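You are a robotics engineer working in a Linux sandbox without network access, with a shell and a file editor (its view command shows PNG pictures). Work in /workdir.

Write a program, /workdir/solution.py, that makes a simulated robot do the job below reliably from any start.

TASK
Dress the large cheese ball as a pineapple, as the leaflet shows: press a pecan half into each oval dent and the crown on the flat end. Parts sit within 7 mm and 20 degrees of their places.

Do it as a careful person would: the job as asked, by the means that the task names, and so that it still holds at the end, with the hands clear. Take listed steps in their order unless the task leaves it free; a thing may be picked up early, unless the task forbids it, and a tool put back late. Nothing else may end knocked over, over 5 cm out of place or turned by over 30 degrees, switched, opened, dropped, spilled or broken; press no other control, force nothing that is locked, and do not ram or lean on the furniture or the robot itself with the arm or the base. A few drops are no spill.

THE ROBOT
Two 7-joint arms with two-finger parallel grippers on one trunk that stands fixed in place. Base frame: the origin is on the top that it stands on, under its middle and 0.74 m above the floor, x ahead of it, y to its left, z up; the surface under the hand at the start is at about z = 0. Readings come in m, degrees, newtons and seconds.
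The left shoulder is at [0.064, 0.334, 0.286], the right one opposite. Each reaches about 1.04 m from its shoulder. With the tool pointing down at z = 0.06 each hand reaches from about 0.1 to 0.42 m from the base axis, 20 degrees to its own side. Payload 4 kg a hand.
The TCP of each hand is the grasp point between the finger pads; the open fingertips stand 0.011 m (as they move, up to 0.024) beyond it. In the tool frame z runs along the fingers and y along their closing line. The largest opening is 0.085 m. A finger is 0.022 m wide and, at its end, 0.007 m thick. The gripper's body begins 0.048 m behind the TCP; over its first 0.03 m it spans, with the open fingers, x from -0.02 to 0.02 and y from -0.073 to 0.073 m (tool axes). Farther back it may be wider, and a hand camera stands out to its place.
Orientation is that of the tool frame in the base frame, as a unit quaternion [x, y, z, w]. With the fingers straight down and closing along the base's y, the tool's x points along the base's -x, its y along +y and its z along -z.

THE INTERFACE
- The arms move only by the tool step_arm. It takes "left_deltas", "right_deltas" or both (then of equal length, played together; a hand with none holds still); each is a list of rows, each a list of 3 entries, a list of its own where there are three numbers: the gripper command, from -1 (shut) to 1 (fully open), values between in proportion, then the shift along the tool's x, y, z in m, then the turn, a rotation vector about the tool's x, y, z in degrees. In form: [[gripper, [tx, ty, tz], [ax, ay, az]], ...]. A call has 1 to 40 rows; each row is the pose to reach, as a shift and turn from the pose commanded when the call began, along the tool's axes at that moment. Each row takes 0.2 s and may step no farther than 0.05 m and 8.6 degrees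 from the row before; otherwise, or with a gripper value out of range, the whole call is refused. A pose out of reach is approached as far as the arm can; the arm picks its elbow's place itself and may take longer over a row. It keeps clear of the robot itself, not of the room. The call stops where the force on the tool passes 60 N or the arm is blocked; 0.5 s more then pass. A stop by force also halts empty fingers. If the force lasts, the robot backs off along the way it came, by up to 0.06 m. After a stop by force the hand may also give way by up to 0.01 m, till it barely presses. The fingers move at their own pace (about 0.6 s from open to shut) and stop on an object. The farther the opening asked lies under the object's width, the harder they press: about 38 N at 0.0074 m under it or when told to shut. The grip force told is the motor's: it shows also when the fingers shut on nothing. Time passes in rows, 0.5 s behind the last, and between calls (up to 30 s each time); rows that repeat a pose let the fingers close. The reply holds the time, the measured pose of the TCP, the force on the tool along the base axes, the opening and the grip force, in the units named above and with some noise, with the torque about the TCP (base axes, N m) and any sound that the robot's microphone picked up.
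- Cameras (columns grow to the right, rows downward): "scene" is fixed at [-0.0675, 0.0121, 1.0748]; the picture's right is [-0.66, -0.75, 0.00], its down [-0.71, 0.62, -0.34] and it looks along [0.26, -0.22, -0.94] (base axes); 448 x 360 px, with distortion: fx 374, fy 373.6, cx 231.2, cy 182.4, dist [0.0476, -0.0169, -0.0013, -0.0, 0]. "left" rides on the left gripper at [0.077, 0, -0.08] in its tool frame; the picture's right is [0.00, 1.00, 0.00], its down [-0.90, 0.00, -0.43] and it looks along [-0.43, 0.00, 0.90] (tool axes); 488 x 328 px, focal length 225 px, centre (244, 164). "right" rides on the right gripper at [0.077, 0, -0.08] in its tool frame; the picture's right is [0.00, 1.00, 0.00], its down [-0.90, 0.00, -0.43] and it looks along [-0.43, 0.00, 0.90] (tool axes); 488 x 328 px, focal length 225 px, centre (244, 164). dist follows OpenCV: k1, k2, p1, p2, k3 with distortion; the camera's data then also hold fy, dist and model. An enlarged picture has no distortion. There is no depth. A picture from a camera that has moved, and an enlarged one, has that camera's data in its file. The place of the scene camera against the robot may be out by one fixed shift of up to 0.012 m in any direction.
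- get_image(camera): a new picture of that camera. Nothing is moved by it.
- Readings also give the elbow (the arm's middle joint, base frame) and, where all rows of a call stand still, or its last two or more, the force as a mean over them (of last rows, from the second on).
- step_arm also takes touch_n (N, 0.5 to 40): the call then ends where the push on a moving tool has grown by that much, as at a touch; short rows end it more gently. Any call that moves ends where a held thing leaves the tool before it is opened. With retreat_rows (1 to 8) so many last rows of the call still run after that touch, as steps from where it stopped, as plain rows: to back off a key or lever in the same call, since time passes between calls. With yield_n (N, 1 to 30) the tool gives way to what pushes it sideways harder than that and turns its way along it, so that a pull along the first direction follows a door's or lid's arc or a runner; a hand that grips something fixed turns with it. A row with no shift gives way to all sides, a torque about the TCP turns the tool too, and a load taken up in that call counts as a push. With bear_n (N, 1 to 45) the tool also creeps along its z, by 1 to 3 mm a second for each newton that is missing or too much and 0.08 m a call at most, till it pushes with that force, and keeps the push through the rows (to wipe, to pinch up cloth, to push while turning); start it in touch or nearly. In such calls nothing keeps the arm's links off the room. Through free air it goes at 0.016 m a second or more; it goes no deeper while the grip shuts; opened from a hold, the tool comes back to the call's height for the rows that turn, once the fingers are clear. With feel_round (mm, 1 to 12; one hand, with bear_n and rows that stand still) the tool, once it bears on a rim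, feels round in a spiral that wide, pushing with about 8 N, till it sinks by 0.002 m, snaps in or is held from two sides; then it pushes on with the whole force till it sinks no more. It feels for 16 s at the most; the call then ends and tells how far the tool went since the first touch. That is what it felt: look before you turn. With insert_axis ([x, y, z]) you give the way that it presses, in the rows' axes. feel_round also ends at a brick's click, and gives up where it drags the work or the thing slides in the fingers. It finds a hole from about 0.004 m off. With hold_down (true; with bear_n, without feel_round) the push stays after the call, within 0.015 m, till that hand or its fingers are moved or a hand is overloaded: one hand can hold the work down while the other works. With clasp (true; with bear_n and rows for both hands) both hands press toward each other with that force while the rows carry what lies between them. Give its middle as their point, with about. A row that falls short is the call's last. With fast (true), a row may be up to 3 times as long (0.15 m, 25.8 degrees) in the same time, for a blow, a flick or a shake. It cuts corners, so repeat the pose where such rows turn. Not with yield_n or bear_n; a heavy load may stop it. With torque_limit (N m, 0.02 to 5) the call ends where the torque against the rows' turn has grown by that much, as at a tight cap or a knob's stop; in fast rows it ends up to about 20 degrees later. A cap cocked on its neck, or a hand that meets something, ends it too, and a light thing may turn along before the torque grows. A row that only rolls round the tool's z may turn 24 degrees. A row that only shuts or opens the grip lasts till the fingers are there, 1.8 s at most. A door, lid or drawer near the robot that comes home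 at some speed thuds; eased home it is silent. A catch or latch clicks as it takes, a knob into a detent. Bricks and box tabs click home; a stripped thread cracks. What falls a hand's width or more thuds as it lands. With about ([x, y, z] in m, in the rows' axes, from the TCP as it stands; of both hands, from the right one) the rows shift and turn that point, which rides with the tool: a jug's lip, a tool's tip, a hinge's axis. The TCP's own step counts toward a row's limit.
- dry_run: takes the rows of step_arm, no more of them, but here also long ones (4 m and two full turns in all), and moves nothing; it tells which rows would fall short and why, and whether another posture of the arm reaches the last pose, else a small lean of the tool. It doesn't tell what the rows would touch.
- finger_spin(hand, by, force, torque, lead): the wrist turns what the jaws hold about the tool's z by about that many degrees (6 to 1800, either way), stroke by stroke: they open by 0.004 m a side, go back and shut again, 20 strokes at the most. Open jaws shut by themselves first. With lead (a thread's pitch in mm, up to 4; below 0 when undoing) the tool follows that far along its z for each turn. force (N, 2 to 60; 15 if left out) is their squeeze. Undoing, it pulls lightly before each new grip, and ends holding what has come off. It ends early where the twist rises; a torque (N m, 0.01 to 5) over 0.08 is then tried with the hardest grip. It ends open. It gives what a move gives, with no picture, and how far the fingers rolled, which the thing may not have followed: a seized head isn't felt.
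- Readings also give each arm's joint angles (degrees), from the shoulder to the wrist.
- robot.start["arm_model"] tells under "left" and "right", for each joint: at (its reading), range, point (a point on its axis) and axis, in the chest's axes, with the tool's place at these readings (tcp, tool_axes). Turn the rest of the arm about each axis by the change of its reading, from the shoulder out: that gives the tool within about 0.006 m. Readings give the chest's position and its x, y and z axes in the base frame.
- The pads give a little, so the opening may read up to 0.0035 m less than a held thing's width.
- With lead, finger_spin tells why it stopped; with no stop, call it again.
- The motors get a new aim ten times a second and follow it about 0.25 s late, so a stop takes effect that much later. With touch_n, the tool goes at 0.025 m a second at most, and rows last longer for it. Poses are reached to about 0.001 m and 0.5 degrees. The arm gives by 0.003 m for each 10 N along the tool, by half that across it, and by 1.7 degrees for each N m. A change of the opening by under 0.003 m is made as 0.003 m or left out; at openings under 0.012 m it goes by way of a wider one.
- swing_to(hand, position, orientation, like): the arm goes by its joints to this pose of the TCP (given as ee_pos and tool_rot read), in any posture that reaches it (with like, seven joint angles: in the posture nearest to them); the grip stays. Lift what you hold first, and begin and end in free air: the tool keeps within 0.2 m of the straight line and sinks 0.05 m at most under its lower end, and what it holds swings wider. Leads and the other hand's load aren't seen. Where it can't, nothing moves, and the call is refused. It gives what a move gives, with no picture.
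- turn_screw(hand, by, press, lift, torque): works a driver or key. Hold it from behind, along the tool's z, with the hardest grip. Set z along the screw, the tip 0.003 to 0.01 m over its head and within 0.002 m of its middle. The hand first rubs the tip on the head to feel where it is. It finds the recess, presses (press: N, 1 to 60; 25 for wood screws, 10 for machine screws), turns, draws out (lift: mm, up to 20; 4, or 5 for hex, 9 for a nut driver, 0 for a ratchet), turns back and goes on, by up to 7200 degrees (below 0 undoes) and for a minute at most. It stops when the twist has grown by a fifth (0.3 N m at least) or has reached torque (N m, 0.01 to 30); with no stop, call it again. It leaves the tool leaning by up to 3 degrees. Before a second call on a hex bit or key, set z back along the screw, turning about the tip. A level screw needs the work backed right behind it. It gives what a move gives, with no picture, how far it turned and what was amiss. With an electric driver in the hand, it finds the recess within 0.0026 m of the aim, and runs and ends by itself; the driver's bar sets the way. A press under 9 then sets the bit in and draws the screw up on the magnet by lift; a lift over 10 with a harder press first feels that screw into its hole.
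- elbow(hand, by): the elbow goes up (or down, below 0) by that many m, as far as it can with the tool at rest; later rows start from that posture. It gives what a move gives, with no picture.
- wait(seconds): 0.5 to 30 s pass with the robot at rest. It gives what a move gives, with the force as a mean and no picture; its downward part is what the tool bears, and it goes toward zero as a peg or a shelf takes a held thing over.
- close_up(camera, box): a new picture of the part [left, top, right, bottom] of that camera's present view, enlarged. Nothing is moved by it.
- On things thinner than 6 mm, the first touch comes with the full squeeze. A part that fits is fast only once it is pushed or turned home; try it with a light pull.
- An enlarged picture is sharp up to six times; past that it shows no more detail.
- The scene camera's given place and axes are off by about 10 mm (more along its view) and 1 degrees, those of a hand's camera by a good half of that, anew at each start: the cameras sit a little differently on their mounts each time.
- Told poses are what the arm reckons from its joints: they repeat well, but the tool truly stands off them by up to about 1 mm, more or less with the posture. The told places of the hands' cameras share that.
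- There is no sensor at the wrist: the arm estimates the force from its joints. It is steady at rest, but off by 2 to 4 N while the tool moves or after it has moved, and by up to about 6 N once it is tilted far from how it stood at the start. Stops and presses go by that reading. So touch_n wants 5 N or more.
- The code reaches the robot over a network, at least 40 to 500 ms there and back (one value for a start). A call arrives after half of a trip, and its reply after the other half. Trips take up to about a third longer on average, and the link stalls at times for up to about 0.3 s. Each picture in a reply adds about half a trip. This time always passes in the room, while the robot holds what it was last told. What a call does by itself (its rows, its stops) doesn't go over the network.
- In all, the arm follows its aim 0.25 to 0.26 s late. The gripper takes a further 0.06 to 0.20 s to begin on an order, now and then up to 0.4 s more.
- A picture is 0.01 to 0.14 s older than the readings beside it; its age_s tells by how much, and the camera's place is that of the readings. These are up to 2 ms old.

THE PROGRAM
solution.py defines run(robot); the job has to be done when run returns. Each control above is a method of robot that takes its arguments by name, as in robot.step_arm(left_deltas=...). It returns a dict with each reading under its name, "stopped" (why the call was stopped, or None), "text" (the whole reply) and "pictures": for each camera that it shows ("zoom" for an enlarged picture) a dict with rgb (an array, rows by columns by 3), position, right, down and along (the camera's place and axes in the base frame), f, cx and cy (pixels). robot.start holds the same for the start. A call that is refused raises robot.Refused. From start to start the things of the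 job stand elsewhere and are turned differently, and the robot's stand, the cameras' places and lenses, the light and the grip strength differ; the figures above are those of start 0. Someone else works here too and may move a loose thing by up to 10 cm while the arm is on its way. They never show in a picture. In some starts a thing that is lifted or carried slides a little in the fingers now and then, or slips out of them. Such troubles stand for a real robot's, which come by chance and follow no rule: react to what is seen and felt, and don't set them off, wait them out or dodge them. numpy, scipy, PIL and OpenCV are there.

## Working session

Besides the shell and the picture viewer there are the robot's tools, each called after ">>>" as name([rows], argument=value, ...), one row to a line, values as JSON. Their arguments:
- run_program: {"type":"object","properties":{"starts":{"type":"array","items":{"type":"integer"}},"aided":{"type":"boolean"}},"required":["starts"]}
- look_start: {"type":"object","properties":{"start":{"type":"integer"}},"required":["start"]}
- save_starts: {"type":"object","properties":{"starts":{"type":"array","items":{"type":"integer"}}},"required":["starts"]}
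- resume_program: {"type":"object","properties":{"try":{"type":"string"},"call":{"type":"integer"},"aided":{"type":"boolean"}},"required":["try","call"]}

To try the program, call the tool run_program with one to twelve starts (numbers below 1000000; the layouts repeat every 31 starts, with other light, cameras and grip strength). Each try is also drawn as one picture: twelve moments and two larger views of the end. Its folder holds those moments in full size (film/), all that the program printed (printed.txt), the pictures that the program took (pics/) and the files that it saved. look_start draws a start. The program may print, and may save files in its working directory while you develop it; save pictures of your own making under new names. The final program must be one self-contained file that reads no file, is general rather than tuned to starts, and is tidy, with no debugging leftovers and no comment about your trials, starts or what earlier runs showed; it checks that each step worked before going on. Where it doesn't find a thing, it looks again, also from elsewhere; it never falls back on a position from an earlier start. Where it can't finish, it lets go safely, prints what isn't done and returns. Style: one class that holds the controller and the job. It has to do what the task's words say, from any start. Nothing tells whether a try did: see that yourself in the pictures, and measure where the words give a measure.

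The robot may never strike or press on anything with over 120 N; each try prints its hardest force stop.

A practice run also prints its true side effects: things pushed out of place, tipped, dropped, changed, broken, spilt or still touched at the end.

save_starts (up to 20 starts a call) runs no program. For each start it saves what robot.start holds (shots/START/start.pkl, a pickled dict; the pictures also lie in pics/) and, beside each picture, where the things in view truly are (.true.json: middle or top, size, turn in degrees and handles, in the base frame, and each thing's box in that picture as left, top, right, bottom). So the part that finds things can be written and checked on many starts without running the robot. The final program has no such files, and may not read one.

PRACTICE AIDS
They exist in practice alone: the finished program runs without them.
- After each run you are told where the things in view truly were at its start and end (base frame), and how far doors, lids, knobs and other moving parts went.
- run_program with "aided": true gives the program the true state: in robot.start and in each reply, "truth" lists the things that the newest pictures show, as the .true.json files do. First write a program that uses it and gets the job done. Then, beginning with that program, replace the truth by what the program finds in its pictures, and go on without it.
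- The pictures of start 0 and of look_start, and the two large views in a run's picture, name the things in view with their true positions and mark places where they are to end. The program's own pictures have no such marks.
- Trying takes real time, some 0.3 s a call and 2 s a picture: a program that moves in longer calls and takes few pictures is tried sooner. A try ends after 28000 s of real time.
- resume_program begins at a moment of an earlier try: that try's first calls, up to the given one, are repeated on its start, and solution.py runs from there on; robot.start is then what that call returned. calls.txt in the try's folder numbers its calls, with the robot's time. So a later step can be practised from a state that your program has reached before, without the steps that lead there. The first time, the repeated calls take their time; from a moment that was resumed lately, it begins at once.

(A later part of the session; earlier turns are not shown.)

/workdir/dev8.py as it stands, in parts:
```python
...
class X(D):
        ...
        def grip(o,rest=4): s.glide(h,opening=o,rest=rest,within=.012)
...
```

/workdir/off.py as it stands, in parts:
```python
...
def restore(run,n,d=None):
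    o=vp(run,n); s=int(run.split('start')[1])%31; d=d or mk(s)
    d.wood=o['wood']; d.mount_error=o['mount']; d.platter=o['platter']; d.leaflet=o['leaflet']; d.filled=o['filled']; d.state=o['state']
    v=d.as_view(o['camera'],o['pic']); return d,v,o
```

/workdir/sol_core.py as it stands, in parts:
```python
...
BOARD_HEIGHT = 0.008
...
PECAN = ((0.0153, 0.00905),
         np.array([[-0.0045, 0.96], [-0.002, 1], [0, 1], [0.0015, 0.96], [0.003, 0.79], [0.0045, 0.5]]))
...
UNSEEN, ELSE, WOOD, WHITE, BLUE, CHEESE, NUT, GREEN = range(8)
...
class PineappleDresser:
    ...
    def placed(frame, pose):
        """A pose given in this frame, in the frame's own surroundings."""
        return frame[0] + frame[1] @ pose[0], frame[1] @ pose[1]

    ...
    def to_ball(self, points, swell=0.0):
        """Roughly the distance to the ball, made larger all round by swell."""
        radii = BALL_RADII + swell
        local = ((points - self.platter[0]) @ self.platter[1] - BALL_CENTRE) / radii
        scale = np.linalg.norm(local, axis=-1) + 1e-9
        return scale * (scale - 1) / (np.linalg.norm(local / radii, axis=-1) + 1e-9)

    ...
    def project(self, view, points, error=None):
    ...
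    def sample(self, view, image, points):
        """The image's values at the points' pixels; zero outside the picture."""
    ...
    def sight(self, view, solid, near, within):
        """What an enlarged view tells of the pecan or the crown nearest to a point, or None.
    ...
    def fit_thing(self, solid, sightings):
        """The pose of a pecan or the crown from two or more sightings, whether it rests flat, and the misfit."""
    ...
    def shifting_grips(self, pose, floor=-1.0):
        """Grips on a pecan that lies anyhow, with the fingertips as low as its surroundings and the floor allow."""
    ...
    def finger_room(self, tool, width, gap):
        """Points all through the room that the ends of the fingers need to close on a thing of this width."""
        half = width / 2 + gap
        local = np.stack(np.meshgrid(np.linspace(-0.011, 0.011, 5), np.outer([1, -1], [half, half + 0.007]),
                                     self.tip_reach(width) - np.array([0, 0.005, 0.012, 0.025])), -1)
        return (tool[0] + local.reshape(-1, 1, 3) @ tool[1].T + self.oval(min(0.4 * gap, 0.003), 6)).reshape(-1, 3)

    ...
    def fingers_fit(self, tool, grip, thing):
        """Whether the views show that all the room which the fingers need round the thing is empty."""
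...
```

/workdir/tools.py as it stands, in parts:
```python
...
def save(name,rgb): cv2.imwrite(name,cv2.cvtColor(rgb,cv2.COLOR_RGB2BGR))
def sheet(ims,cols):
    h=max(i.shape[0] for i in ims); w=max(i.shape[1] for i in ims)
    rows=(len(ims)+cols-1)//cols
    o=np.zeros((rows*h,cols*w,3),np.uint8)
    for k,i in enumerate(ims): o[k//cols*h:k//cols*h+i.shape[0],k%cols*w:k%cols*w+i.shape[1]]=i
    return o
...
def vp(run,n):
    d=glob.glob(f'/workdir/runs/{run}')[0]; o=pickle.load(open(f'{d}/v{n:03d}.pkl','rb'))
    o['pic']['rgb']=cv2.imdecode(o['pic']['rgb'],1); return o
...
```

```bash
cd /workdir && cat dev22.py && cat mk.sh && cat off.py && cat tools.py && grep -n "def platter_stands" -A22 src/*.py && grep -n "def sample" -A12 src/*.py
```

```text
class E(D):
    drop=None
    def seat_pecan(s,index):
        if s.drop is None: return super().seat_pecan(index)
        hand=s.held['hand']; plan,_=s.hover_at_ball(lambda: s.seating_plan(hand,index)); hover,_,tool=plan['poses']
        A=s.on_ball(DENTS[index])[1]; sg=np.sign(A[2,1]); u,v=s.drop
        a=np.degrees(v/.065); turn=A@s.turn('x',sg*a)@A.T; c=s.pecan_place(index)[0]-.065*A[:,2]+u*A[:,0]
        p=c+turn@(tool[0]+u*A[:,0]-c+.0065*A[:,2])
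        s.glide(hand,(p,tool[1]),within=.012)
        s.held=None; s.set_opening(hand,.026); s.withdraw(hand,hover); s.drop=None; s.set_opening(hand,.03)
        s.take_note(s.photo(hand)); s.report(index,'DROPPED')
    def report(s,index,tag):
        c,R=s.pecan_place(index); t=s.near(c)
        s.say(tag,index,((t['centre']-c)@R*1e3).round(0),'yaw %.0f'%((t['yaw']-s.heading(R[:,0])+90)%180-90),'tilt',t['tilt'])
    def press_home(s,plan,index,pecan):
        slide=not s.is_seated(pecan,index)
        if slide: c,R=s.pecan_place(index); s.say('SLIDE',index,((pecan[0]-c)@R*1e3).round(1))
        try: super().press_home(plan,index,pecan)
        finally:
            if slide: s.report(index,'SLID')
    def trial(s,index,u,v):
        s.drop=u,v; s.filled.discard(index); s.tried=[]
        for _ in range(4):
            if s.drop is not None and s.has_time(): s.attempt(s.setup,index)
        if s.drop is not None: s.drop=None; return
        t0=s.state['t']; n=0
        while n<6 and index not in s.filled and s.has_time(): n+=1; s.attempt(s.fill_dent,index)
        s.say('TRIAL',index,index in s.filled,'tries',n,'t %.0f'%(s.state['t']-t0))
    def setup(s,index):
        if s.held or index not in s.once: return s.fill_dent(index)
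        plans=s.seating_plans(index); pecan=s.inspect(PECAN,s.pecan_place(index)[0])
        plan=s.taking_plan(pecan,s.seating_grips(plans,(.006,.0035,.002)))
        if not plan: raise Setback('no setup grip')
        s.take(plan,pecan,for_ball=True); s.seat_pecan(index)
def run(robot):
    so=sys.stdout; sys.stdout=open('log.txt','w'); s=E(robot); s.deadline=1000; s.once=set()
    r=np.random.default_rng(int(abs(robot.start['left_ee_pos'][0])*1e5)); k=int(r.integers(2))
    try:
        s.get_bearings(); s.attempt(s.calibrate)
        for i in (10+k,12+k,8+k):
            for _ in range(6):
                if i not in s.filled and s.has_time(): s.attempt(s.fill_dent,i)
        s.trial(6+k,-.005,.009)
        for j in range(3):
            s.trial(4+k,r.uniform(-.002,.002),r.uniform(.009,.013))
            if 4+k in s.filled: s.once.add(4+k)
            else: break
        s.say('LOOK',s.filled); s.look_over(); s.say('END',s.filled)
    except Exception: traceback.print_exc(file=sys.stdout); traceback.print_exc(file=so)
    sys.stdout.close(); sys.stdout=so
#!/bin/bash
cd /workdir; cat src/[0-8]*.py > sol_core.py; cat sol_core.py dev_base.py dev_log.py $1 > solution.py; python3 -c "import ast;ast.parse(open('solution.py').read())"
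from tools import *
import subprocess; subprocess.run('cat src/[0-8]*.py > sol_core.py',shell=True,cwd='/workdir')
from sol_core import *
np.set_printoptions(suppress=True,precision=3,linewidth=170)
class Fake:
    def __init__(s,o): s.start=o
def mk(s):
    d=PineappleDresser(Fake(load(s))); return d
def tleaf(d,s):
    lf=[t for t in truth(s) if t['name']=='leaflet']
    if not lf: return None
    lf=lf[0]; Rl=d.turn('z',lf['yaw']+90); return (np.r_[lf['centre'][:2],0]-Rl[:,0]*.0925,Rl)
def tplat(d,s):
    b=[t for t in truth(s) if t['name']=='large cheese ball']
    return (np.r_[b[0]['centre'][:2],0],d.turn('z',b[0]['yaw'])) if b else None
def restore(run,n,d=None):
    o=vp(run,n); s=int(run.split('start')[1])%31; d=d or mk(s)
    d.wood=o['wood']; d.mount_error=o['mount']; d.platter=o['platter']; d.leaflet=o['leaflet']; d.filled=o['filled']; d.state=o['state']
    v=d.as_view(o['camera'],o['pic']); return d,v,o
import pickle, json, numpy as np, cv2
def load(s): return pickle.load(open(f'/workdir/shots/{s}/start.pkl','rb'))
def truth(s):
    out=[]
    for c in ('scene','left','right'):
        for t in json.load(open(f'/workdir/shots/{s}/pics/000_{c}.true.json'))['things']:
            if not any(o['name']==t['name'] and o['centre']==t['centre'] for o in out): out.append(t)
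    return out
def save(name,rgb): cv2.imwrite(name,cv2.cvtColor(rgb,cv2.COLOR_RGB2BGR))
def sheet(ims,cols):
    h=max(i.shape[0] for i in ims); w=max(i.shape[1] for i in ims)
    rows=(len(ims)+cols-1)//cols
    o=np.zeros((rows*h,cols*w,3),np.uint8)
    for k,i in enumerate(ims): o[k//cols*h:k//cols*h+i.shape[0],k%cols*w:k%cols*w+i.shape[1]]=i
    return o
import os,glob
def rd(run,n):
    d=glob.glob(f'/workdir/runs/{run:03d}_*')[0] if isinstance(run,int) else run
    return pickle.load(open(f'{d}/{n}.pkl','rb'))[0]
def show(run,names,cols=3,out='v/a.png',scale=1):
    ims=[]
    for n in names:
        try: im=rd(run,n)['rgb'].copy()
        except FileNotFoundError: continue
        if scale!=1: im=cv2.resize(im,None,fx=scale,fy=scale,interpolation=cv2.INTER_CUBIC)
        cv2.putText(im,n,(5,20),0,0.6,(255,0,0),2); ims.append(im)
    save(out,sheet(ims,cols))
class Plot:
    def __init__(s,xr,yr,w=800,h=800,step=(.1,.1)):
        s.xr,s.yr,s.w,s.h=xr,yr,w,h; s.im=np.full((h,w,3),255,np.uint8)
        for x in np.arange(np.ceil(xr[0]/step[0])*step[0],xr[1],step[0]):
            u=s.px(x,0)[0]; cv2.line(s.im,(u,0),(u,h),(225,225,225)); cv2.putText(s.im,'%g'%round(x,3),(u-10,h-4),0,.35,(0,0,0))
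        for y in np.arange(np.ceil(yr[0]/step[1])*step[1],yr[1],step[1]):
            v=s.px(0,y)[1]; cv2.line(s.im,(0,v),(w,v),(225,225,225)); cv2.putText(s.im,'%g'%round(y,3),(2,v),0,.35,(0,0,0))
    def px(s,x,y): return int((x-s.xr[0])/(s.xr[1]-s.xr[0])*s.w),int((s.yr[1]-y)/(s.yr[1]-s.yr[0])*s.h)
    def dot(s,x,y,c,r=2): cv2.circle(s.im,s.px(x,y),r,c,-1)
    def line(s,xs,ys,c): cv2.polylines(s.im,[np.array([s.px(x,y) for x,y in zip(xs,ys)])],False,c,1)
def vp(run,n):
    d=glob.glob(f'/workdir/runs/{run}')[0]; o=pickle.load(open(f'{d}/v{n:03d}.pkl','rb'))
    o['pic']['rgb']=cv2.imdecode(o['pic']['rgb'],1); return o
def vshow(run,ns,cols=4,out='v/a.png',scale=1):
    ims=[]
    for n in ns:
        try: im=vp(run,n)['pic']['rgb'].copy()
        except FileNotFoundError: continue
        if scale!=1: im=cv2.resize(im,None,fx=scale,fy=scale,interpolation=cv2.INTER_AREA)
        cv2.putText(im,str(n),(5,20),0,0.6,(255,0,0),2); ims.append(im)
    save(out,sheet(ims,cols))
src/25_scene.py:87:    def platter_stands(self, view):
src/25_scene.py-88-        """Whether a whole view shows the platter's outline where it is thought to be."""
src/25_scene.py-89-        inner, outer, foot = (self.sample(view, view["kinds"], (self.platter_outline(margin, 90) * [1, 1, height])
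src/25_scene.py-90-                                          @ self.platter[1].T + self.platter[0])
src/25_scene.py-91-                              for margin, height in ((-0.006, 1), (0.006, 1), (0.006, 0)))
src/25_scene.py-92-        amiss = (inner == WOOD) | (outer == BLUE) & (foot == BLUE)
src/25_scene.py-93-        return amiss.sum() < 5 and ((inner == BLUE) & ((outer == WOOD) | (foot == WOOD))).sum() > 8
src/25_scene.py-94-
src/25_scene.py-95-    def match_platter(self, view, reach):
src/25_scene.py-96-        """Move the platter to where this view shows it, up to reach away; tells whether it was seen."""
src/25_scene.py-97-        if self.calibrated and self.platter_stands(view):
src/25_scene.py-98-            return True
src/25_scene.py-99-        pose, share = self.match([view], self.platter_pattern(), self.place_of(self.platter),
src/25_scene.py-100-                                 [reach, reach, min(180, 700 * reach)], int(2e5 * reach))
src/25_scene.py-101-        if share > 0.55:
src/25_scene.py-102-            self.platter = pose
src/25_scene.py-103-        return share > 0.55
src/25_scene.py-104-
src/25_scene.py-105-    def trace_rims(self, view):
src/25_scene.py-106-        """Find the thin dark rims of the empty dents, and the outlines of seated pecans, in an enlarged view.
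src/25_scene.py-107-
src/25_scene.py-108-        Gives points on the rims in the platter's frame, their pixels and the rims' normals in the picture.
src/25_scene.py-109-        """
src/20_views.py:50:    def sample(self, view, image, points):
src/20_views.py-51-        """The image's values at the points' pixels; zero outside the picture."""
src/20_views.py-52-        pixels = np.rint(self.project(view, points)).astype(int)
src/20_views.py-53-        u, v = pixels[..., 0], pixels[..., 1]
src/20_views.py-54-        inside = (u >= 0) & (v >= 0) & (u < image.shape[1]) & (v < image.shape[0])
src/20_views.py-55-        values = image[np.where(inside, v, 0), np.where(inside, u, 0)]
src/20_views.py-56-        values[~inside] = 0
src/20_views.py-57-        return values
src/20_views.py-58-
src/20_views.py-59-    def photo(self, camera, point=None, radius=None):
src/20_views.py-60-        """A whole picture, or an enlarged one of what lies within radius of the point."""
src/20_views.py-61-        if point is None:
src/20_views.py-62-            return self.as_view(camera, self.robot.get_image(camera=camera)["pictures"][camera])
```

```bash
cd /workdir && for s in 119 125 128 131; do echo "== $s"; grep -v "^ *$" runs/074_start$s/log.txt | cut -c1-170 | grep -E "DROPPED|TRIAL|SLID|Setback|take|grip" | head -40; done
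```

```text
== 119
[96 c46 p23] take left cost 0.0 gap 0.0060 w 0.0181 tilt 3 clear 0.068 
[202 c107 p35] take left cost 0.0 gap 0.0060 w 0.0181 tilt 3 clear 0.060 
[282 c153 p44] take left cost 0.0 gap 0.0060 w 0.0181 tilt 0 clear 0.029 
[365 c203 p54] take right cost 0.6 gap 0.0060 w 0.0183 tilt 6 clear 0.022 
[419 c226 p58] take right cost 0.0 gap 0.0060 w 0.0181 tilt 0 clear 0.060 
[444 c240 p61] DROPPED 7 [ -2. -14.   0.] yaw -11 tilt 18
[450 c245 p64] take right cost 0.9 gap 0.0060 w 0.0306 tilt 26 clear 0.057 
[493 c264 p68] take right cost 0.0 gap 0.0060 w 0.0181 tilt 0 clear 0.068 
[555 c302 p74] TRIAL 7 True tries 2 t 111
[562 c307 p77] take right cost 0.0 gap 0.0060 w 0.0181 tilt 6 clear 0.025 
[594 c323 p80] DROPPED 5 [  0. -19.   3.] yaw -0 tilt 17
[605 c330 p84] take right cost 2.1 gap 0.0060 w 0.0183 tilt 35 clear 0.055 
Setback: it is not under the hand.
[653 c354 p96] take left cost 5.5 gap 0.0060 w 0.0202 tilt 26 clear 0.057 
[696 c375 p101] take left cost 0.7 gap 0.0060 w 0.0306 tilt 0 clear 0.069 
[754 c398 p106] take left cost 0.0 gap 0.0060 w 0.0181 tilt 0 clear 0.064 
[817 c436 p112] TRIAL 5 True tries 4 t 223
[822 c441 p115] take left cost 1.2 gap 0.0020 w 0.0181 tilt 17 clear 0.057 
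[843 c455 p118] DROPPED 5 [  1. -16.   1.] yaw 14 tilt 35
[854 c462 p122] take left cost 3.7 gap 0.0030 w 0.0181 tilt 32 clear 0.055 
Setback: it is not under the hand.
[898 c488 p136] take left cost 0.0 gap 0.0060 w 0.0181 tilt 0 clear 0.058 
Setback: something lies in the dent.
[954 c519 p148] take left cost 2.9 gap 0.0060 w 0.0182 tilt 32 clear 0.056 
Setback: it is not under the hand.
[997 c540 p159] take left cost 0.0 gap 0.0060 w 0.0181 tilt 0 clear 0.018 
Setback: something lies in the dent.
[1013 c549 p161] TRIAL 5 False tries 5 t 169
== 125
[63 c34 p17] take right cost 0.0 gap 0.0060 w 0.0181 tilt 0 clear 0.060 
[130 c84 p27] take right cost 0.0 gap 0.0060 w 0.0181 tilt 3 clear 0.042 
[222 c149 p46] take right cost 0.0 gap 0.0060 w 0.0181 tilt 0 clear 0.043 
[301 c203 p58] take right cost 0.0 gap 0.0060 w 0.0181 tilt 0 clear 0.068 
[323 c218 p61] DROPPED 6 [-21.  28.  -5.] yaw 0 tilt 35
[331 c224 p64] take right cost 5.1 gap 0.0060 w 0.0261 tilt 12 clear 0.027 
Setback: it is not where it was seen.
[382 c258 p76] take right cost 0.0 gap 0.0060 w 0.0181 tilt 0 clear 0.060 
[436 c297 p82] TRIAL 6 True tries 3 t 112
[459 c312 p88] take right cost 0.0 gap 0.0060 w 0.0181 tilt 0 clear 0.068 
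[479 c326 p91] DROPPED 4 [-2. 15.  0.] yaw 3 tilt 16
[495 c332 p94] SLIDE 4 [-2.2 16.   0.1]
[516 c346 p95] SLID 4 [-2. 15.  0.] yaw 3 tilt 16
Setback: the pecan is not home in its dent.
[543 c362 p104] SLIDE 4 [-2.3 16.1  0. ]
[564 c376 p105] SLID 4 [-1. 15.  0.] yaw -0 tilt 16
Setback: the pecan is not home in its dent.
[592 c392 p114] SLIDE 4 [-1.6 15.8  0. ]
[613 c406 p115] SLID 4 [-2. 16.  1.] yaw 4 tilt 31
Setback: the pecan is not home in its dent.
[632 c422 p124] take right cost 0.0 gap 0.0060 w 0.0181 tilt 0 clear 0.005 
Setback: something lies in the dent.
[694 c458 p136] SLIDE 4 [-2.5 16.5  0.2]
[715 c472 p137] SLID 4 [-3. 16.  1.] yaw 8 tilt 28
Setback: the pecan is not home in its dent.
[731 c486 p146] take right cost 0.0 gap 0.0060 w 0.0181 tilt 0 clear 0.055 
Setback: something lies in the dent.
[760 c505 p154] TRIAL 4 False tries 6 t 282
== 128
[128 c58 p23] take right cost 4.5 gap 0.0060 w 0.0251 tilt 30 clear 0.019 
[208 c99 p33] take left cost 0.0 gap 0.0060 w 0.0181 tilt 12 clear 0.052 
[290 c152 p43] take left cost 0.0 gap 0.0060 w 0.0181 tilt 3 clear 0.017 
[352 c197 p52] take left cost 0.0 gap 0.0060 w 0.0181 tilt 0 clear 0.037 
[427 c247 p61] take right cost 0.0 gap 0.0060 w 0.0181 tilt 3 clear 0.018 
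[474 c268 p64] DROPPED 7 [ -3. -14.   0.] yaw -8 tilt 23
[495 c278 p68] take left cost 0.9 gap 0.0060 w 0.0306 tilt 26 clear 0.057 
[536 c301 p72] take right cost 0.0 gap 0.0060 w 0.0181 tilt 3 clear 0.067 
[612 c344 p78] TRIAL 7 True tries 2 t 138
[637 c359 p84] take left cost 0.0 gap 0.0060 w 0.0181 tilt 0 clear 0.052 
[671 c378 p87] DROPPED 5 [ -2. -16.   1.] yaw -3 tilt 18
[680 c385 p91] take right cost 3.5 gap 0.0060 w 0.0182 tilt 49 clear 0.045 
Setback: it is not under the hand.
Setback: nowhere to park the right arm.
[766 c418 p103] take left cost 3.8 gap 0.0030 w 0.0306 tilt 20 clear 0.060 
[793 c436 p107] take left cost 0.0 gap 0.0060 w 0.0181 tilt 0 clear 0.052 
[844 c474 p113] TRIAL 5 True tries 3 t 173
[849 c479 p116] take left cost 0.8 gap 0.0035 w 0.0181 tilt 17 clear 0.058 
[866 c493 p119] DROPPED 5 [  0. -17.   1.] yaw 6 tilt 29
[875 c500 p123] take right cost 4.0 gap 0.0060 w 0.0183 tilt 46 clear 0.040 
Setback: it is not under the hand.
[919 c524 p135] take left cost 0.0 gap 0.0060 w 0.0181 tilt 0 clear 0.020 
Setback: something lies in the dent.
[976 c560 p147] take left cost 3.9 gap 0.0030 w 0.0307 tilt 15 clear 0.059 
[1004 c578 p151] take left cost 0.0 gap 0.0060 w 0.0181 tilt 0 clear 0.055 
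[1058 c617 p157] TRIAL 5 True tries 5 t 191
== 131
[93 c44 p23] take left cost 5.2 gap 0.0030 w 0.0183 tilt 45 clear 0.047 
Setback: it is not where it was seen.
[139 c66 p28] take left cost 0.0 gap 0.0060 w 0.0181 tilt 0 clear 0.060 
[211 c114 p38] take left cost 0.0 gap 0.0060 w 0.0181 tilt 0 clear 0.052 
[278 c157 p47] take left cost 0.0 gap 0.0060 w 0.0181 tilt 0 clear 0.021 
[360 c208 p59] take left cost 0.0 gap 0.0060 w 0.0181 tilt 0 clear 0.032 
[383 c223 p62] DROPPED 7 [ -3. -14.   1.] yaw -9 tilt 18
[389 c228 p65] take left cost 0.9 gap 0.0060 w 0.0306 tilt 25 clear 0.057 
[429 c253 p72] take left cost 0.0 gap 0.0060 w 0.0181 tilt 0 clear 0.024 
[493 c293 p78] TRIAL 7 True tries 3 t 110
[502 c298 p81] take right cost 0.0 gap 0.0060 w 0.0181 tilt 0 clear 0.068 
[532 c314 p84] DROPPED 5 [  1. -17.   1.] yaw 17 tilt 24
[545 c322 p88] take right cost 4.0 gap 0.0060 w 0.0182 tilt 59 clear 0.024 
Setback: it is not under the hand.
[587 c344 p100] take right cost 3.7 gap 0.0060 w 0.0182 tilt 59 clear 0.025 
Setback: it is not under the hand.
[617 c362 p111] take right cost 0.0 gap 0.0060 w 0.0181 tilt 0 clear 0.068 
Setback: something lies in the dent.
[685 c393 p122] SLIDE 5 [  1.2 -17.2   0.1]
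[707 c406 p123] SLID 5 [  1. -17.   1.] yaw 17 tilt 17
Setback: the pecan is not home in its dent.
[734 c422 p132] take right cost 0.0 gap 0.0060 w 0.0181 tilt 0 clear 0.021 
Setback: something lies in the dent.
[800 c458 p144] take right cost 4.0 gap 0.0060 w 0.0182 tilt 59 clear 0.023 
Setback: it is not under the hand.
[825 c472 p152] TRIAL 5 False tries 6 t 293
```

```bash
cd /workdir && python3 -c "
from tools import *
ims=[]
for run,ns in (('074_start119',[84,85,122,123]),('074_start128',[91,92,123,124]),('074_start131',[88,89,100,101])):
    for n in ns:
        im=vp(run,n)['pic']['rgb']; im=cv2.resize(im,(400,int(400*im.shape[0]/im.shape[1]))); cv2.putText(im,f'{run[-3:]} {n}',(5,20),0,.6,(255,0,0),2); ims.append(im)
save('v/a.png',sheet(ims,4))
"; cat dev_log.py | head -60
```

```text
def tp(t):
    return t and (t['centre'],t['yaw'],t['tilt'])
class D(Dev):
    def say(s,*a): print('[%d c%d p%d]'%(s.state['t'],s.robot.calls,s.robot.n),*a,flush=True)
    def fit_rims(s,traced,hands=()):
        m=super().fit_rims(traced,hands); s.say('fit',[len(r[0]) for v,r in traced],round(m,2),s.place_of(s.platter),*[(h,(s.mount_error[h][:3]*1e3).round(1),np.degrees(s.mount_error[h][3:]).round(2)) for h in hands], tp(s.near(s.platter[0],'large cheese ball'))); return m
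    def inspect(s,solid,near):
        s.say('inspect','pecan' if solid is PECAN else 'crown',near.round(3),'hints',len(s.pecans))
        t=super().inspect(solid,near); p,R=t['pose']
        s.say('   ->',p.round(4),'yaw %.0f tilt %.0f'%(s.heading(R[:,0 if solid is PECAN else 2]),s.angle(R[:,2],UP)),'flat',t['flat'],'mis %.2f'%t['misfit'],[int(x['grooved']) for x in t['sightings']],'true',tp(s.near(p,'pecan half' if solid is PECAN else 'pineapple crown')))
        return t
    def look_further(s,d=.36):
        r=super().look_further(d); s.say('look_further',r,len(s.pecans)); return r
    def take(s,plan,thing,for_ball=False):
        g=plan['grip']; R=plan['poses'][-1][1]
        s.say('take',plan['hand'],'cost %.1f gap %.4f w %.4f tilt %.0f'%(g['cost'],g['gap'],g['width'],s.angle(-R[:,2],UP)),'clear %.3f'%plan['gap'],g.get('slant',''))
        super().take(plan,thing,for_ball); s.log(plan['hand'],'    lifted')
    def put_down(s,*a):
        s.say('put_down'); super().put_down(*a); s.say('   at',s.aim[s.active][0])
    rec=None
    def glide(s,hand,*p,**k):
        super().glide(hand,*p,**k)
        if s.rec is not None: s.rec.append((s.pose(hand)[0],np.array(s.state[hand+'_contact_force'])))
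    def press(s,hand,pose,normal,heights,force,lag=.006):
        s.rec=[]; r=None
        try: r=super().press(hand,pose,normal,heights,force,lag); return r
        finally:
            rec,s.rec=s.rec,None; F=np.array([f@normal for p,f in rec]); F0=np.median(F[:3]) if rec else 0
            s.say('   press',hand,r and round(1e3*r,1),'lean %.0f'%s.angle(-pose[1][:,2],normal),'F0 %.1f'%F0,' '.join('%.1f:%.1f'%(1e3*(p-pose[0])@normal,f-F0) for (p,_),f in list(zip(rec,F))[-7:]))
    def pecan_between_fingers(s,hand,index):
        r=super().pecan_between_fingers(hand,index); s.btw.append((r[:2]*1e3).round(1)); return r
    def lay_in(s,hand,index,tool,force):
        s.btw=[]; r=None
        try: r=super().lay_in(hand,index,tool,force); return r
        finally: s.say('   lay_in',index,r,*s.btw,'w',s.state[hand+'_grip_width'])
    def look_over(s): s.say('=== look_over'); r=super().look_over(); s.say('   filled',len(s.filled),r); return r
    def fit_solid(s,solid,sightings,first,floor=None,flat=False):
        r=super().fit_solid(solid,sightings,first,floor,flat); s.lastfit=r,sightings; return r
    def pecan_in(s,hand,index):
        s.lastfit=None; r=super().pecan_in(hand,index); c,R=s.backed(s.on_ball(DENTS[index]),-.0045); msg=''
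        if s.lastfit:
            (p,A),m=s.lastfit[0]; msg='err %s yaw %.0f mis %.2f gr %.3f'%(((p-c)@R*1e3).round(1),s.heading(R.T@A[:,0]),m,s.lastfit[1][0]['grooved'])
        t=s.near(c); b=s.near(c,'large cheese ball')
        if t and b:
            keep=s.platter; s.platter=(np.r_[b['centre'][:2],0],s.turn('z',b['yaw'])); c2,R2=s.backed(s.on_ball(DENTS[index]),-.0045); s.platter=keep
            msg+=' TRUE err %s yaw %.0f tilt %.0f'%(((t['centre']-c2)@R2*1e3).round(0),(t['yaw']-s.heading(R2[:,0])+90)%180-90,t['tilt']-s.angle(R2[:,2],UP))
        s.say('   in',index,bool(r),msg); return r
    def match_platter(s,view,reach):
        b=s.place_of(s.platter); r=super().match_platter(view,reach); d=s.place_of(s.platter)-b
        s.say('   match',r,(d*[1e3,1e3,1]).round(1)); return r
    def fill_dent(s,i): s.say('=== dent',i); super().fill_dent(i)
    def park(s,h,w=None): s.say('park',h); super().park(h,w)
    def crown_error(s):
        r=super().crown_error(); c=s.near(s.platter[0],'pineapple crown'); b=s.near(s.platter[0],'large cheese ball'); m=''
        if c and b:
            keep=s.platter; s.platter=(np.r_[b['centre'][:2],0],s.turn('z',b['yaw'])); seat=s.on_ball(SEAT); s.platter=keep
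            m=((c['centre']-seat[0])@seat[1]*1e3).round(0),c['tilt']
        s.say('   crown error %.1f'%(1e3*r),'TRUE',m); return r
    def drag_pecan(s,p): s.say('DRAG'); super().drag_pecan(p)
    def shift_crown(s,c,w): s.say('SHIFT crown'); super().shift_crown(c,w)
```

View /workdir/v/a.png

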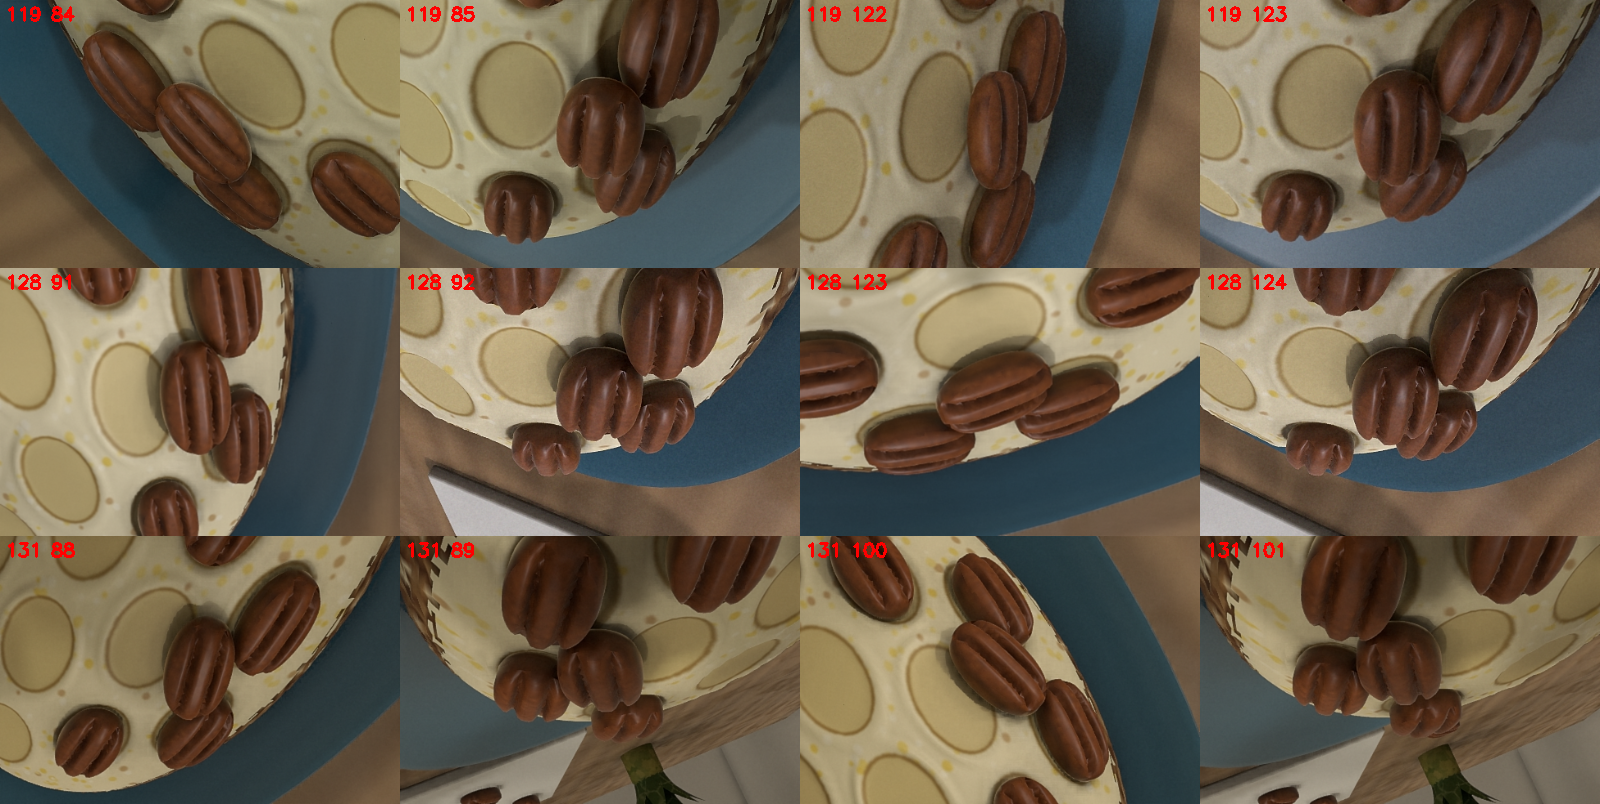

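```bash
cd /workdir && for s in 119 124 125 127 128 131 133 134 120 121 122 123 126 129 130 132 135; do f=runs/074_start$s/log.txt; [ -f $f ] && { echo "== $s"; grep -B3 -E "SLIDE|no grip fits" $f | grep -E "inspect|->|SLIDE|no grip" | cut -c1-190; }; done; cat dev_base.py; cat ed.py
```

```text
== 119
== 124
[621 c390 p104] inspect pecan [ 0.404 -0.173  0.053] hints 10
[630 c397 p108]    -> [ 0.4063 -0.1771  0.054 ] yaw 81 tilt 40 flat False mis 0.32 [1, 1, 1] true ([0.405, -0.176, 0.053], -98.0, 35)
[643 c398 p108] SLIDE 4 [ 1.3 17.   1.9]
[804 c505 p134] inspect pecan [ 0.402 -0.178  0.054] hints 10
[813 c512 p138]    -> [ 0.4046 -0.1762  0.0527] yaw 81 tilt 17 flat True mis 0.55 [1, 1, 1] true ([0.405, -0.176, 0.053], -100.0, 21)
[824 c513 p138] SLIDE 4 [ 0.3 15.8  0.2]
== 125
[479 c326 p91] inspect pecan [ 0.415 -0.157  0.054] hints 9
[484 c331 p94]    -> [ 0.4176 -0.1598  0.0523] yaw 93 tilt 17 flat True mis 0.37 [1, 1] true ([0.417, -0.16, 0.053], 94.0, 16)
[495 c332 p94] SLIDE 4 [-2.2 16.   0.1]
[528 c356 p101] inspect pecan [ 0.411 -0.163  0.056] hints 10
[533 c361 p104]    -> [ 0.4178 -0.1598  0.0523] yaw -87 tilt 17 flat True mis 0.38 [1, 1] true ([0.417, -0.16, 0.053], 94.0, 16)
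[543 c362 p104] SLIDE 4 [-2.3 16.1  0. ]
[576 c386 p111] inspect pecan [ 0.411 -0.163  0.056] hints 10
[582 c391 p114]    -> [ 0.4174 -0.1604  0.0524] yaw -89 tilt 17 flat True mis 0.37 [1, 1] true ([0.417, -0.161, 0.053], 91.0, 16)
[592 c392 p114] SLIDE 4 [-1.6 15.8  0. ]
[673 c450 p132] inspect pecan [ 0.402 -0.162  0.057] hints 10
[683 c457 p136]    -> [ 0.4182 -0.1595  0.0523] yaw 98 tilt 17 flat True mis 0.49 [1, 1, 1] true ([0.418, -0.16, 0.053], 95.0, 31)
[694 c458 p136] SLIDE 4 [-2.5 16.5  0.2]
== 127
== 128
== 131
[667 c387 p119] inspect pecan [ 0.324 -0.114  0.057] hints 10
[674 c392 p122]    -> [ 0.3075 -0.1147  0.0523] yaw 103 tilt 17 flat True mis 0.45 [1, 1] true ([0.307, -0.115, 0.053], -76.0, 24)
[685 c393 p122] SLIDE 5 [  1.2 -17.2   0.1]
== 133
== 134
[640 c326 p93] inspect pecan [ 0.353 -0.02   0.054] hints 10
[646 c331 p96]    -> [ 0.3563 -0.02    0.0526] yaw 124 tilt 17 flat True mis 0.42 [1, 1] true ([0.357, -0.02, 0.053], -56.0, 16)
[655 c332 p96] SLIDE 4 [-0.5 15.6  0.1]
== 129
== 135

import pickle, sys, time, traceback
np.set_printoptions(suppress=True,precision=4,linewidth=160)
class Spy:
    def __init__(s,r): s.r=r; s.start=r.start; s.Refused=r.Refused; s.n=0; s.truth=r.start.get('truth'); s.pic=None; s.calls=0
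    def __getattr__(s,k):
        def f(**a):
            o=getattr(s.r,k)(**a); s.calls+=1
            if o.get('pictures'):
                s.truth=o.get('truth'); s.pic=list(o['pictures'].values())[0]; s.n+=1
            if 'sound' in o['text'].lower() or 'thud' in o['text'].lower(): print('   SOUND',[l for l in o['text'].split('\n') if 'sound' in l.lower() or 'thud' in l.lower()])
            return o
        return f
class Dev(PineappleDresser):
    keep=True
    def __init__(s,robot): super().__init__(Spy(robot))
    def photo(s,camera,point=None,radius=None):
        v=super().photo(camera,point,radius); v['n']=s.robot.n; v['truth']=s.robot.truth
        if s.keep:
            p=dict(s.robot.pic); p['rgb']=cv2.imencode('.png',p['rgb'])[1]
            pickle.dump(dict(pic=p,camera=camera,point=point,radius=radius,truth=s.robot.truth,mount=dict(s.mount_error),platter=s.platter,leaflet=s.leaflet,filled=set(s.filled),wood=dict(s.wood),state={k:v for k,v in s.state.items() if k not in('pictures','truth','text','arm_model')},call=s.robot.calls),open('v%03d.pkl'%s.robot.n,'wb'))
        return v
    def swing(s,h,pose,q):
        q0=s.joints(h)
        try: super().swing(h,pose,q)
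        finally:
            dq=np.degrees(s.joints(h)-q)
            if np.abs(dq).max()>15: print('  SWING DEVIATES call',s.robot.calls,h,'from',np.degrees(q0).round(1),'like',np.degrees(q).round(1),'got',np.degrees(s.joints(h)).round(1),pose[0])
    def log(s,h,tag=''):
        o=s.state; p,R=s.pose(h)
        print(tag,'dev',((s.aim[h][0]-p)@R*1e3).round(1),'F',(np.array(o[h+'_contact_force'])@R).round(1),'w',o[h+'_grip_width'],'gf',o[h+'_grip_force'],o['stopped'] or '')
    def near(s,p,name='pecan half'):
        T=[t for t in s.robot.truth or [] if t['name']==name]
        if not T: return None
        return min(T,key=lambda t:np.linalg.norm(np.array(t['centre'])-p))
def sub(p,*pairs):
    s=open(p).read()
    for a,b in pairs:
        if isinstance(a,tuple):
            i=s.index(a[0]); j=s.index(a[1],i); s=s[:i]+b+s[j:]
        else:
            assert s.count(a)==1,(p,a,s.count(a)); s=s.replace(a,b)
    open(p,'w').write(s)
```

```bash
cd /workdir && cp -r src src_074 && cat > r74.py <<'EOF'
from off import *
import sys
def thing_of(run,ns):
    d,v,o=restore(run,ns[0]); views=[v]; sightings=[]
    d.calibrated=True; d.crown=None
    for n in ns[1:]:
        d,v,o=restore(run,n,d); views.append(v)
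        s=d.sight(v,PECAN,o['point'],(0.4 if sightings else 0.6)*.036)
        if s: sightings.append(s)
    t=dict(d.fit_thing(PECAN,sightings),views=views)
    return d,t,o
CASES=[('074_start124',range(105,109)),('074_start124',range(135,139)),('074_start125',range(92,95)),('074_start125',range(102,105)),('074_start125',range(112,115)),('074_start125',range(133,137)),('074_start131',range(120,123)),('074_start134',range(94,97))]
if __name__=='__main__':
  for run,ns in CASES:
    d,t,o=thing_of(run,list(ns)); 
    gs=d.shifting_grips(t['pose'])
    out=[]
    for gap in (.006,.003,.002,.0015,.001):
        ok=[g for g in gs if g['gap']==.003 and d.fingers_fit(d.placed(t['pose'],g['pose']),dict(g,gap=gap),t)]
        ok.sort(key=lambda g:g['cost'])
        out.append((gap,len(ok),[(round(g['cost'],1),round(g['width']*1e3)) for g in ok[:6:2]]))
    print(run,ns,t['pose'][0],t['flat'])
    for x in out: print('    ',x)
EOF
time python3 r74.py
```

```text
074_start124 range(105, 109) [ 0.406 -0.177  0.054] False
     (0.006, 0, [])
     (0.003, 0, [])
     (0.002, 0, [])
     (0.0015, 0, [])
     (0.001, 6, [(np.float64(4.4), 30), (np.float64(4.6), 31), (np.float64(4.8), 30)])
074_start124 range(135, 139) [ 0.405 -0.176  0.053] True
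     (0.006, 0, [])
     (0.003, 0, [])
     (0.002, 2, [(np.float64(4.8), 30)])
     (0.0015, 2, [(np.float64(4.8), 30)])
     (0.001, 2, [(np.float64(4.8), 30)])
074_start125 range(92, 95) [ 0.418 -0.16   0.052] True
     (0.006, 0, [])
     (0.003, 0, [])
     (0.002, 0, [])
     (0.0015, 0, [])
     (0.001, 2, [(np.float64(4.2), 31)])
074_start125 range(102, 105) [ 0.418 -0.16   0.052] True
     (0.006, 0, [])
     (0.003, 0, [])
     (0.002, 2, [(np.float64(4.1), 31)])
     (0.0015, 4, [(np.float64(2.8), 31), (np.float64(4.1), 31)])
     (0.001, 0, [])
074_start125 range(112, 115) [ 0.417 -0.16   0.052] True
     (0.006, 0, [])
     (0.003, 0, [])
     (0.002, 4, [(np.float64(2.7), 31), (np.float64(3.6), 31)])
     (0.0015, 10, [(np.float64(2.7), 31), (np.float64(2.9), 31), (np.float64(3.1), 31)])
     (0.001, 4, [(np.float64(2.7), 31), (np.float64(3.1), 31)])
074_start125 range(133, 137) [ 0.418 -0.16   0.052] True
     (0.006, 0, [])
     (0.003, 0, [])
     (0.002, 0, [])
     (0.0015, 0, [])
     (0.001, 8, [(np.float64(4.1), 30), (np.float64(4.3), 30), (np.float64(4.8), 30)])
074_start131 range(120, 123) [ 0.308 -0.115  0.052] True
     (0.006, 0, [])
     (0.003, 0, [])
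     (0.002, 0, [])
     (0.0015, 0, [])
     (0.001, 0, [])
074_start134 range(94, 97) [ 0.356 -0.02   0.053] True
     (0.006, 0, [])
     (0.003, 0, [])
     (0.002, 2, [(np.float64(4.7), 30)])
     (0.0015, 2, [(np.float64(4.7), 30)])
     (0.001, 2, [(np.float64(4.7), 30)])
real	1m20.487s
user	1m16.699s
sys	0m0.223s
```

```bash
cd /workdir && cat > r74b.py <<'EOF'
from r74 import *
from collections import Counter
def why(d,tool,grip,thing):
    place, points = thing["pose"][0], d.finger_room(tool, grip["width"], grip["gap"])
    b=d.to_ball(points).min()
    knuckles = np.array(list(product((-0.02, 0.02), np.linspace(-1, 1, 5) * (grip["width"] / 2 + 0.015), [-0.02])))
    k=d.to_ball(tool[0] + knuckles @ tool[1].T, 0.007).min()
    empty, raised = points[:, 2] > place[2] + 0.018, points[:, 2] > BOARD_HEIGHT + 0.0008
    for view in thing["views"]:
        kinds = d.sample(view, view["kinds"], points)
        empty |= np.isin(kinds, (WOOD, CHEESE)) | raised & ~np.isin(kinds, (UNSEEN, NUT))
    return b,k,(~empty).sum(),points[~empty]
ims=[]
for run,ns in CASES:
    d,t,o=thing_of(run,list(ns)); gs=[g for g in d.shifting_grips(t['pose'])[::2] if g['gap']==.003 and g['width']>.027]
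    res=[]
    for g in gs:
        tool=d.placed(t['pose'],g['pose']); b,k,n,p=why(d,tool,g,t); res.append((n+1000*max(0,-.004-b)*10+1000*max(0,.003-k)*10,b,k,n,g,p,tool))
    res.sort(key=lambda r:r[0]+r[4]['cost']*.1)
    print(run,ns)
    for r in res[:4]: print('   b %.1f k %.1f n %d cost %.1f'%(r[1]*1e3,r[2]*1e3,r[3],r[4]['cost']),((r[5]-t['pose'][0])@t['pose'][1]*1e3).round(0).tolist()[:5])
    r=res[0]
    for n in list(ns)[1:3]:
        d,v,o=restore(run,n,d); im=o['pic']['rgb'].copy()
        for p in d.project(v,d.finger_room(r[6],r[4]['width'],.003)): cv2.circle(im,tuple(int(x) for x in p),1,(0,255,0),-1)
        for p in d.project(v,r[5]): cv2.circle(im,tuple(int(x) for x in p),3,(255,0,0),-1)
        ims.append(cv2.resize(im,(400,269)))
save('v/a.png',sheet(ims,4))
EOF
time python3 r74b.py
```

```text
074_start124 range(105, 109)
   b 3.3 k 39.0 n 6 cost 4.6 [[-26.0, 14.0, 7.0], [18.0, -1.0, 3.0], [19.0, 2.0, 10.0], [20.0, 3.0, 9.0], [18.0, 3.0, 10.0]]
   b 3.7 k 40.2 n 9 cost 3.4 [[18.0, -2.0, 2.0], [19.0, 1.0, 9.0], [20.0, 1.0, 9.0], [20.0, 2.0, 8.0], [18.0, 2.0, 8.0]]
   b 3.3 k 39.0 n 13 cost 4.8 [[-30.0, 14.0, -7.0], [-29.0, 13.0, -6.0], [-29.0, 15.0, -2.0], [-28.0, 18.0, 5.0], [-29.0, 9.0, -5.0]]
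   b 3.0 k 38.8 n 16 cost 3.0 [[-25.0, 16.0, 7.0], [18.0, -4.0, -4.0], [19.0, -1.0, 8.0], [20.0, -0.0, 8.0], [20.0, 0.0, 7.0]]
074_start124 range(135, 139)
   b 3.0 k 39.7 n 2 cost 4.8 [[-17.0, -7.0, 11.0], [-28.0, 10.0, -1.0]]
   b 2.2 k 38.0 n 7 cost 4.1 [[-17.0, -7.0, 2.0], [-17.0, -8.0, 9.0], [-16.0, -7.0, 9.0], [-18.0, -7.0, 9.0], [-28.0, 10.0, -1.0]]
   b 2.8 k 39.4 n 16 cost 4.5 [[-17.0, -7.0, -1.0], [-16.0, -7.0, -1.0], [-18.0, -7.0, -2.0], [-17.0, -8.0, 4.0], [-16.0, -7.0, 4.0]]
   b 1.4 k 36.6 n 17 cost 4.3 [[-17.0, -7.0, 1.0], [-18.0, -7.0, 1.0], [-17.0, -9.0, 8.0], [-16.0, -8.0, 8.0], [-16.0, -7.0, 8.0]]
074_start125 range(92, 95)
   b 2.9 k 39.6 n 5 cost 4.2 [[-18.0, -3.0, 11.0], [-25.0, -3.0, -1.0], [-25.0, -3.0, 4.0], [-24.0, -3.0, 11.0], [26.0, 10.0, -1.0]]
   b 2.1 k 37.8 n 14 cost 2.8 [[-18.0, -4.0, 3.0], [-18.0, -5.0, 9.0], [-17.0, -4.0, 9.0], [-19.0, -4.0, 9.0], [-25.0, -4.0, 3.0]]
   b 2.4 k 37.9 n 16 cost 3.9 [[-18.0, -4.0, 0.0], [-17.0, -4.0, 0.0], [-19.0, -4.0, 0.0], [-18.0, -4.0, 5.0], [-17.0, -4.0, 5.0]]
   b 2.7 k 39.2 n 24 cost 3.5 [[-18.0, -4.0, -1.0], [-17.0, -4.0, -1.0], [-19.0, -4.0, -1.0], [-18.0, -5.0, 4.0], [-17.0, -4.0, 4.0]]
074_start125 range(102, 105)
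   b 2.8 k 39.6 n 7 cost 4.1 [[-26.0, -10.0, -1.0], [-26.0, -14.0, -0.0], [-25.0, -13.0, 5.0], [-26.0, -14.0, 5.0], [-26.0, -15.0, 4.0]]
   b 2.1 k 37.8 n 9 cost 2.8 [[-26.0, -10.0, -1.0], [-26.0, -14.0, -0.0], [-25.0, -13.0, 5.0], [-26.0, -13.0, 5.0], [-26.0, -15.0, 4.0]]
   b 1.3 k 36.4 n 11 cost 3.0 [[-26.0, -10.0, -1.0], [-26.0, -14.0, 1.0], [-25.0, -12.0, 6.0], [-26.0, -13.0, 6.0], [-26.0, -14.0, 5.0]]
   b 2.4 k 37.9 n 13 cost 3.9 [[-26.0, -13.0, -1.0], [-26.0, -14.0, -1.0], [-25.0, -12.0, 4.0], [-26.0, -13.0, 4.0], [-26.0, -14.0, 4.0]]
074_start125 range(112, 115)
   b 2.0 k 37.9 n 5 cost 2.7 [[-26.0, -13.0, -1.0], [-26.0, -14.0, -1.0], [-26.0, -12.0, 4.0], [-26.0, -13.0, 4.0], [-25.0, -14.0, 4.0]]
   b 1.3 k 36.4 n 6 cost 3.1 [[-26.0, -14.0, 1.0], [-26.0, -15.0, 0.0], [-26.0, -13.0, 5.0], [-26.0, -14.0, 5.0], [-25.0, -14.0, 5.0]]
   b 2.9 k 39.5 n 6 cost 4.2 [[-26.0, -14.0, -1.0], [-26.0, -15.0, -1.0], [-26.0, -14.0, 4.0], [-26.0, -15.0, 4.0], [-26.0, -14.0, 11.0]]
   b 2.1 k 37.8 n 7 cost 2.9 [[-26.0, -14.0, -0.0], [-26.0, -15.0, -1.0], [-25.0, -13.0, 5.0], [-26.0, -13.0, 5.0], [-26.0, -15.0, 4.0]]
074_start125 range(133, 137)
   b 2.2 k 38.0 n 14 cost 4.1 [[28.0, 14.0, 0.0], [29.0, 15.0, 0.0], [28.0, 14.0, 5.0], [29.0, 14.0, 5.0], [28.0, 12.0, 12.0]]
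   b 3.1 k 39.7 n 15 cost 4.8 [[28.0, 14.0, -0.0], [29.0, 15.0, -0.0], [29.0, 14.0, 12.0], [29.0, 15.0, 11.0], [27.0, 9.0, -1.0]]
   b 1.4 k 36.6 n 19 cost 4.3 [[17.0, -7.0, 1.0], [17.0, -9.0, 8.0], [18.0, -8.0, 8.0], [16.0, -8.0, 8.0], [28.0, 14.0, 2.0]]
   b 2.9 k 39.7 n 21 cost 4.3 [[-18.0, -3.0, -1.0], [-17.0, -2.0, -1.0], [-19.0, -2.0, -1.0], [-19.0, -3.0, 4.0], [-19.0, -2.0, 4.0]]
074_start131 range(120, 123)
   b 3.0 k 39.7 n 19 cost 4.5 [[19.0, -1.0, 4.0], [19.0, -0.0, 4.0], [20.0, -1.0, 11.0], [19.0, 0.0, 11.0], [18.0, -0.0, 10.0]]
   b 1.4 k 36.6 n 28 cost 4.3 [[-16.0, 8.0, 8.0], [-17.0, 9.0, 8.0], [-18.0, 8.0, 8.0], [19.0, -0.0, 1.0], [19.0, 1.0, 1.0]]
   b 2.2 k 38.0 n 30 cost 4.1 [[-16.0, 7.0, 9.0], [-17.0, 8.0, 9.0], [-18.0, 7.0, 9.0], [19.0, -1.0, 2.0], [19.0, 0.0, 2.0]]
   b 2.8 k 39.3 n 34 cost 4.2 [[-17.0, 8.0, 4.0], [-16.0, 7.0, 11.0], [-17.0, 8.0, 11.0], [-18.0, 8.0, 10.0], [20.0, 0.0, -2.0]]
074_start134 range(94, 97)
   b 2.9 k 39.6 n 2 cost 4.7 [[-17.0, -6.0, 11.0], [26.0, 1.0, 11.0]]
   b 2.1 k 37.8 n 14 cost 4.1 [[-18.0, -7.0, 9.0], [-17.0, -7.0, 9.0], [-16.0, -7.0, 9.0], [-24.0, -9.0, 9.0], [18.0, -1.0, 9.0]]
   b 1.3 k 36.4 n 18 cost 4.3 [[-18.0, -8.0, 8.0], [-17.0, -9.0, 8.0], [-16.0, -8.0, 8.0], [-18.0, -7.0, 8.0], [-25.0, -10.0, 8.0]]
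   b 2.8 k 39.2 n 25 cost 4.4 [[-18.0, -7.0, -1.0], [-17.0, -7.0, -1.0], [-18.0, -8.0, 4.0], [-17.0, -8.0, 4.0], [-18.0, -8.0, 11.0]]
real	0m12.352s
user	0m12.150s
sys	0m0.109s
```

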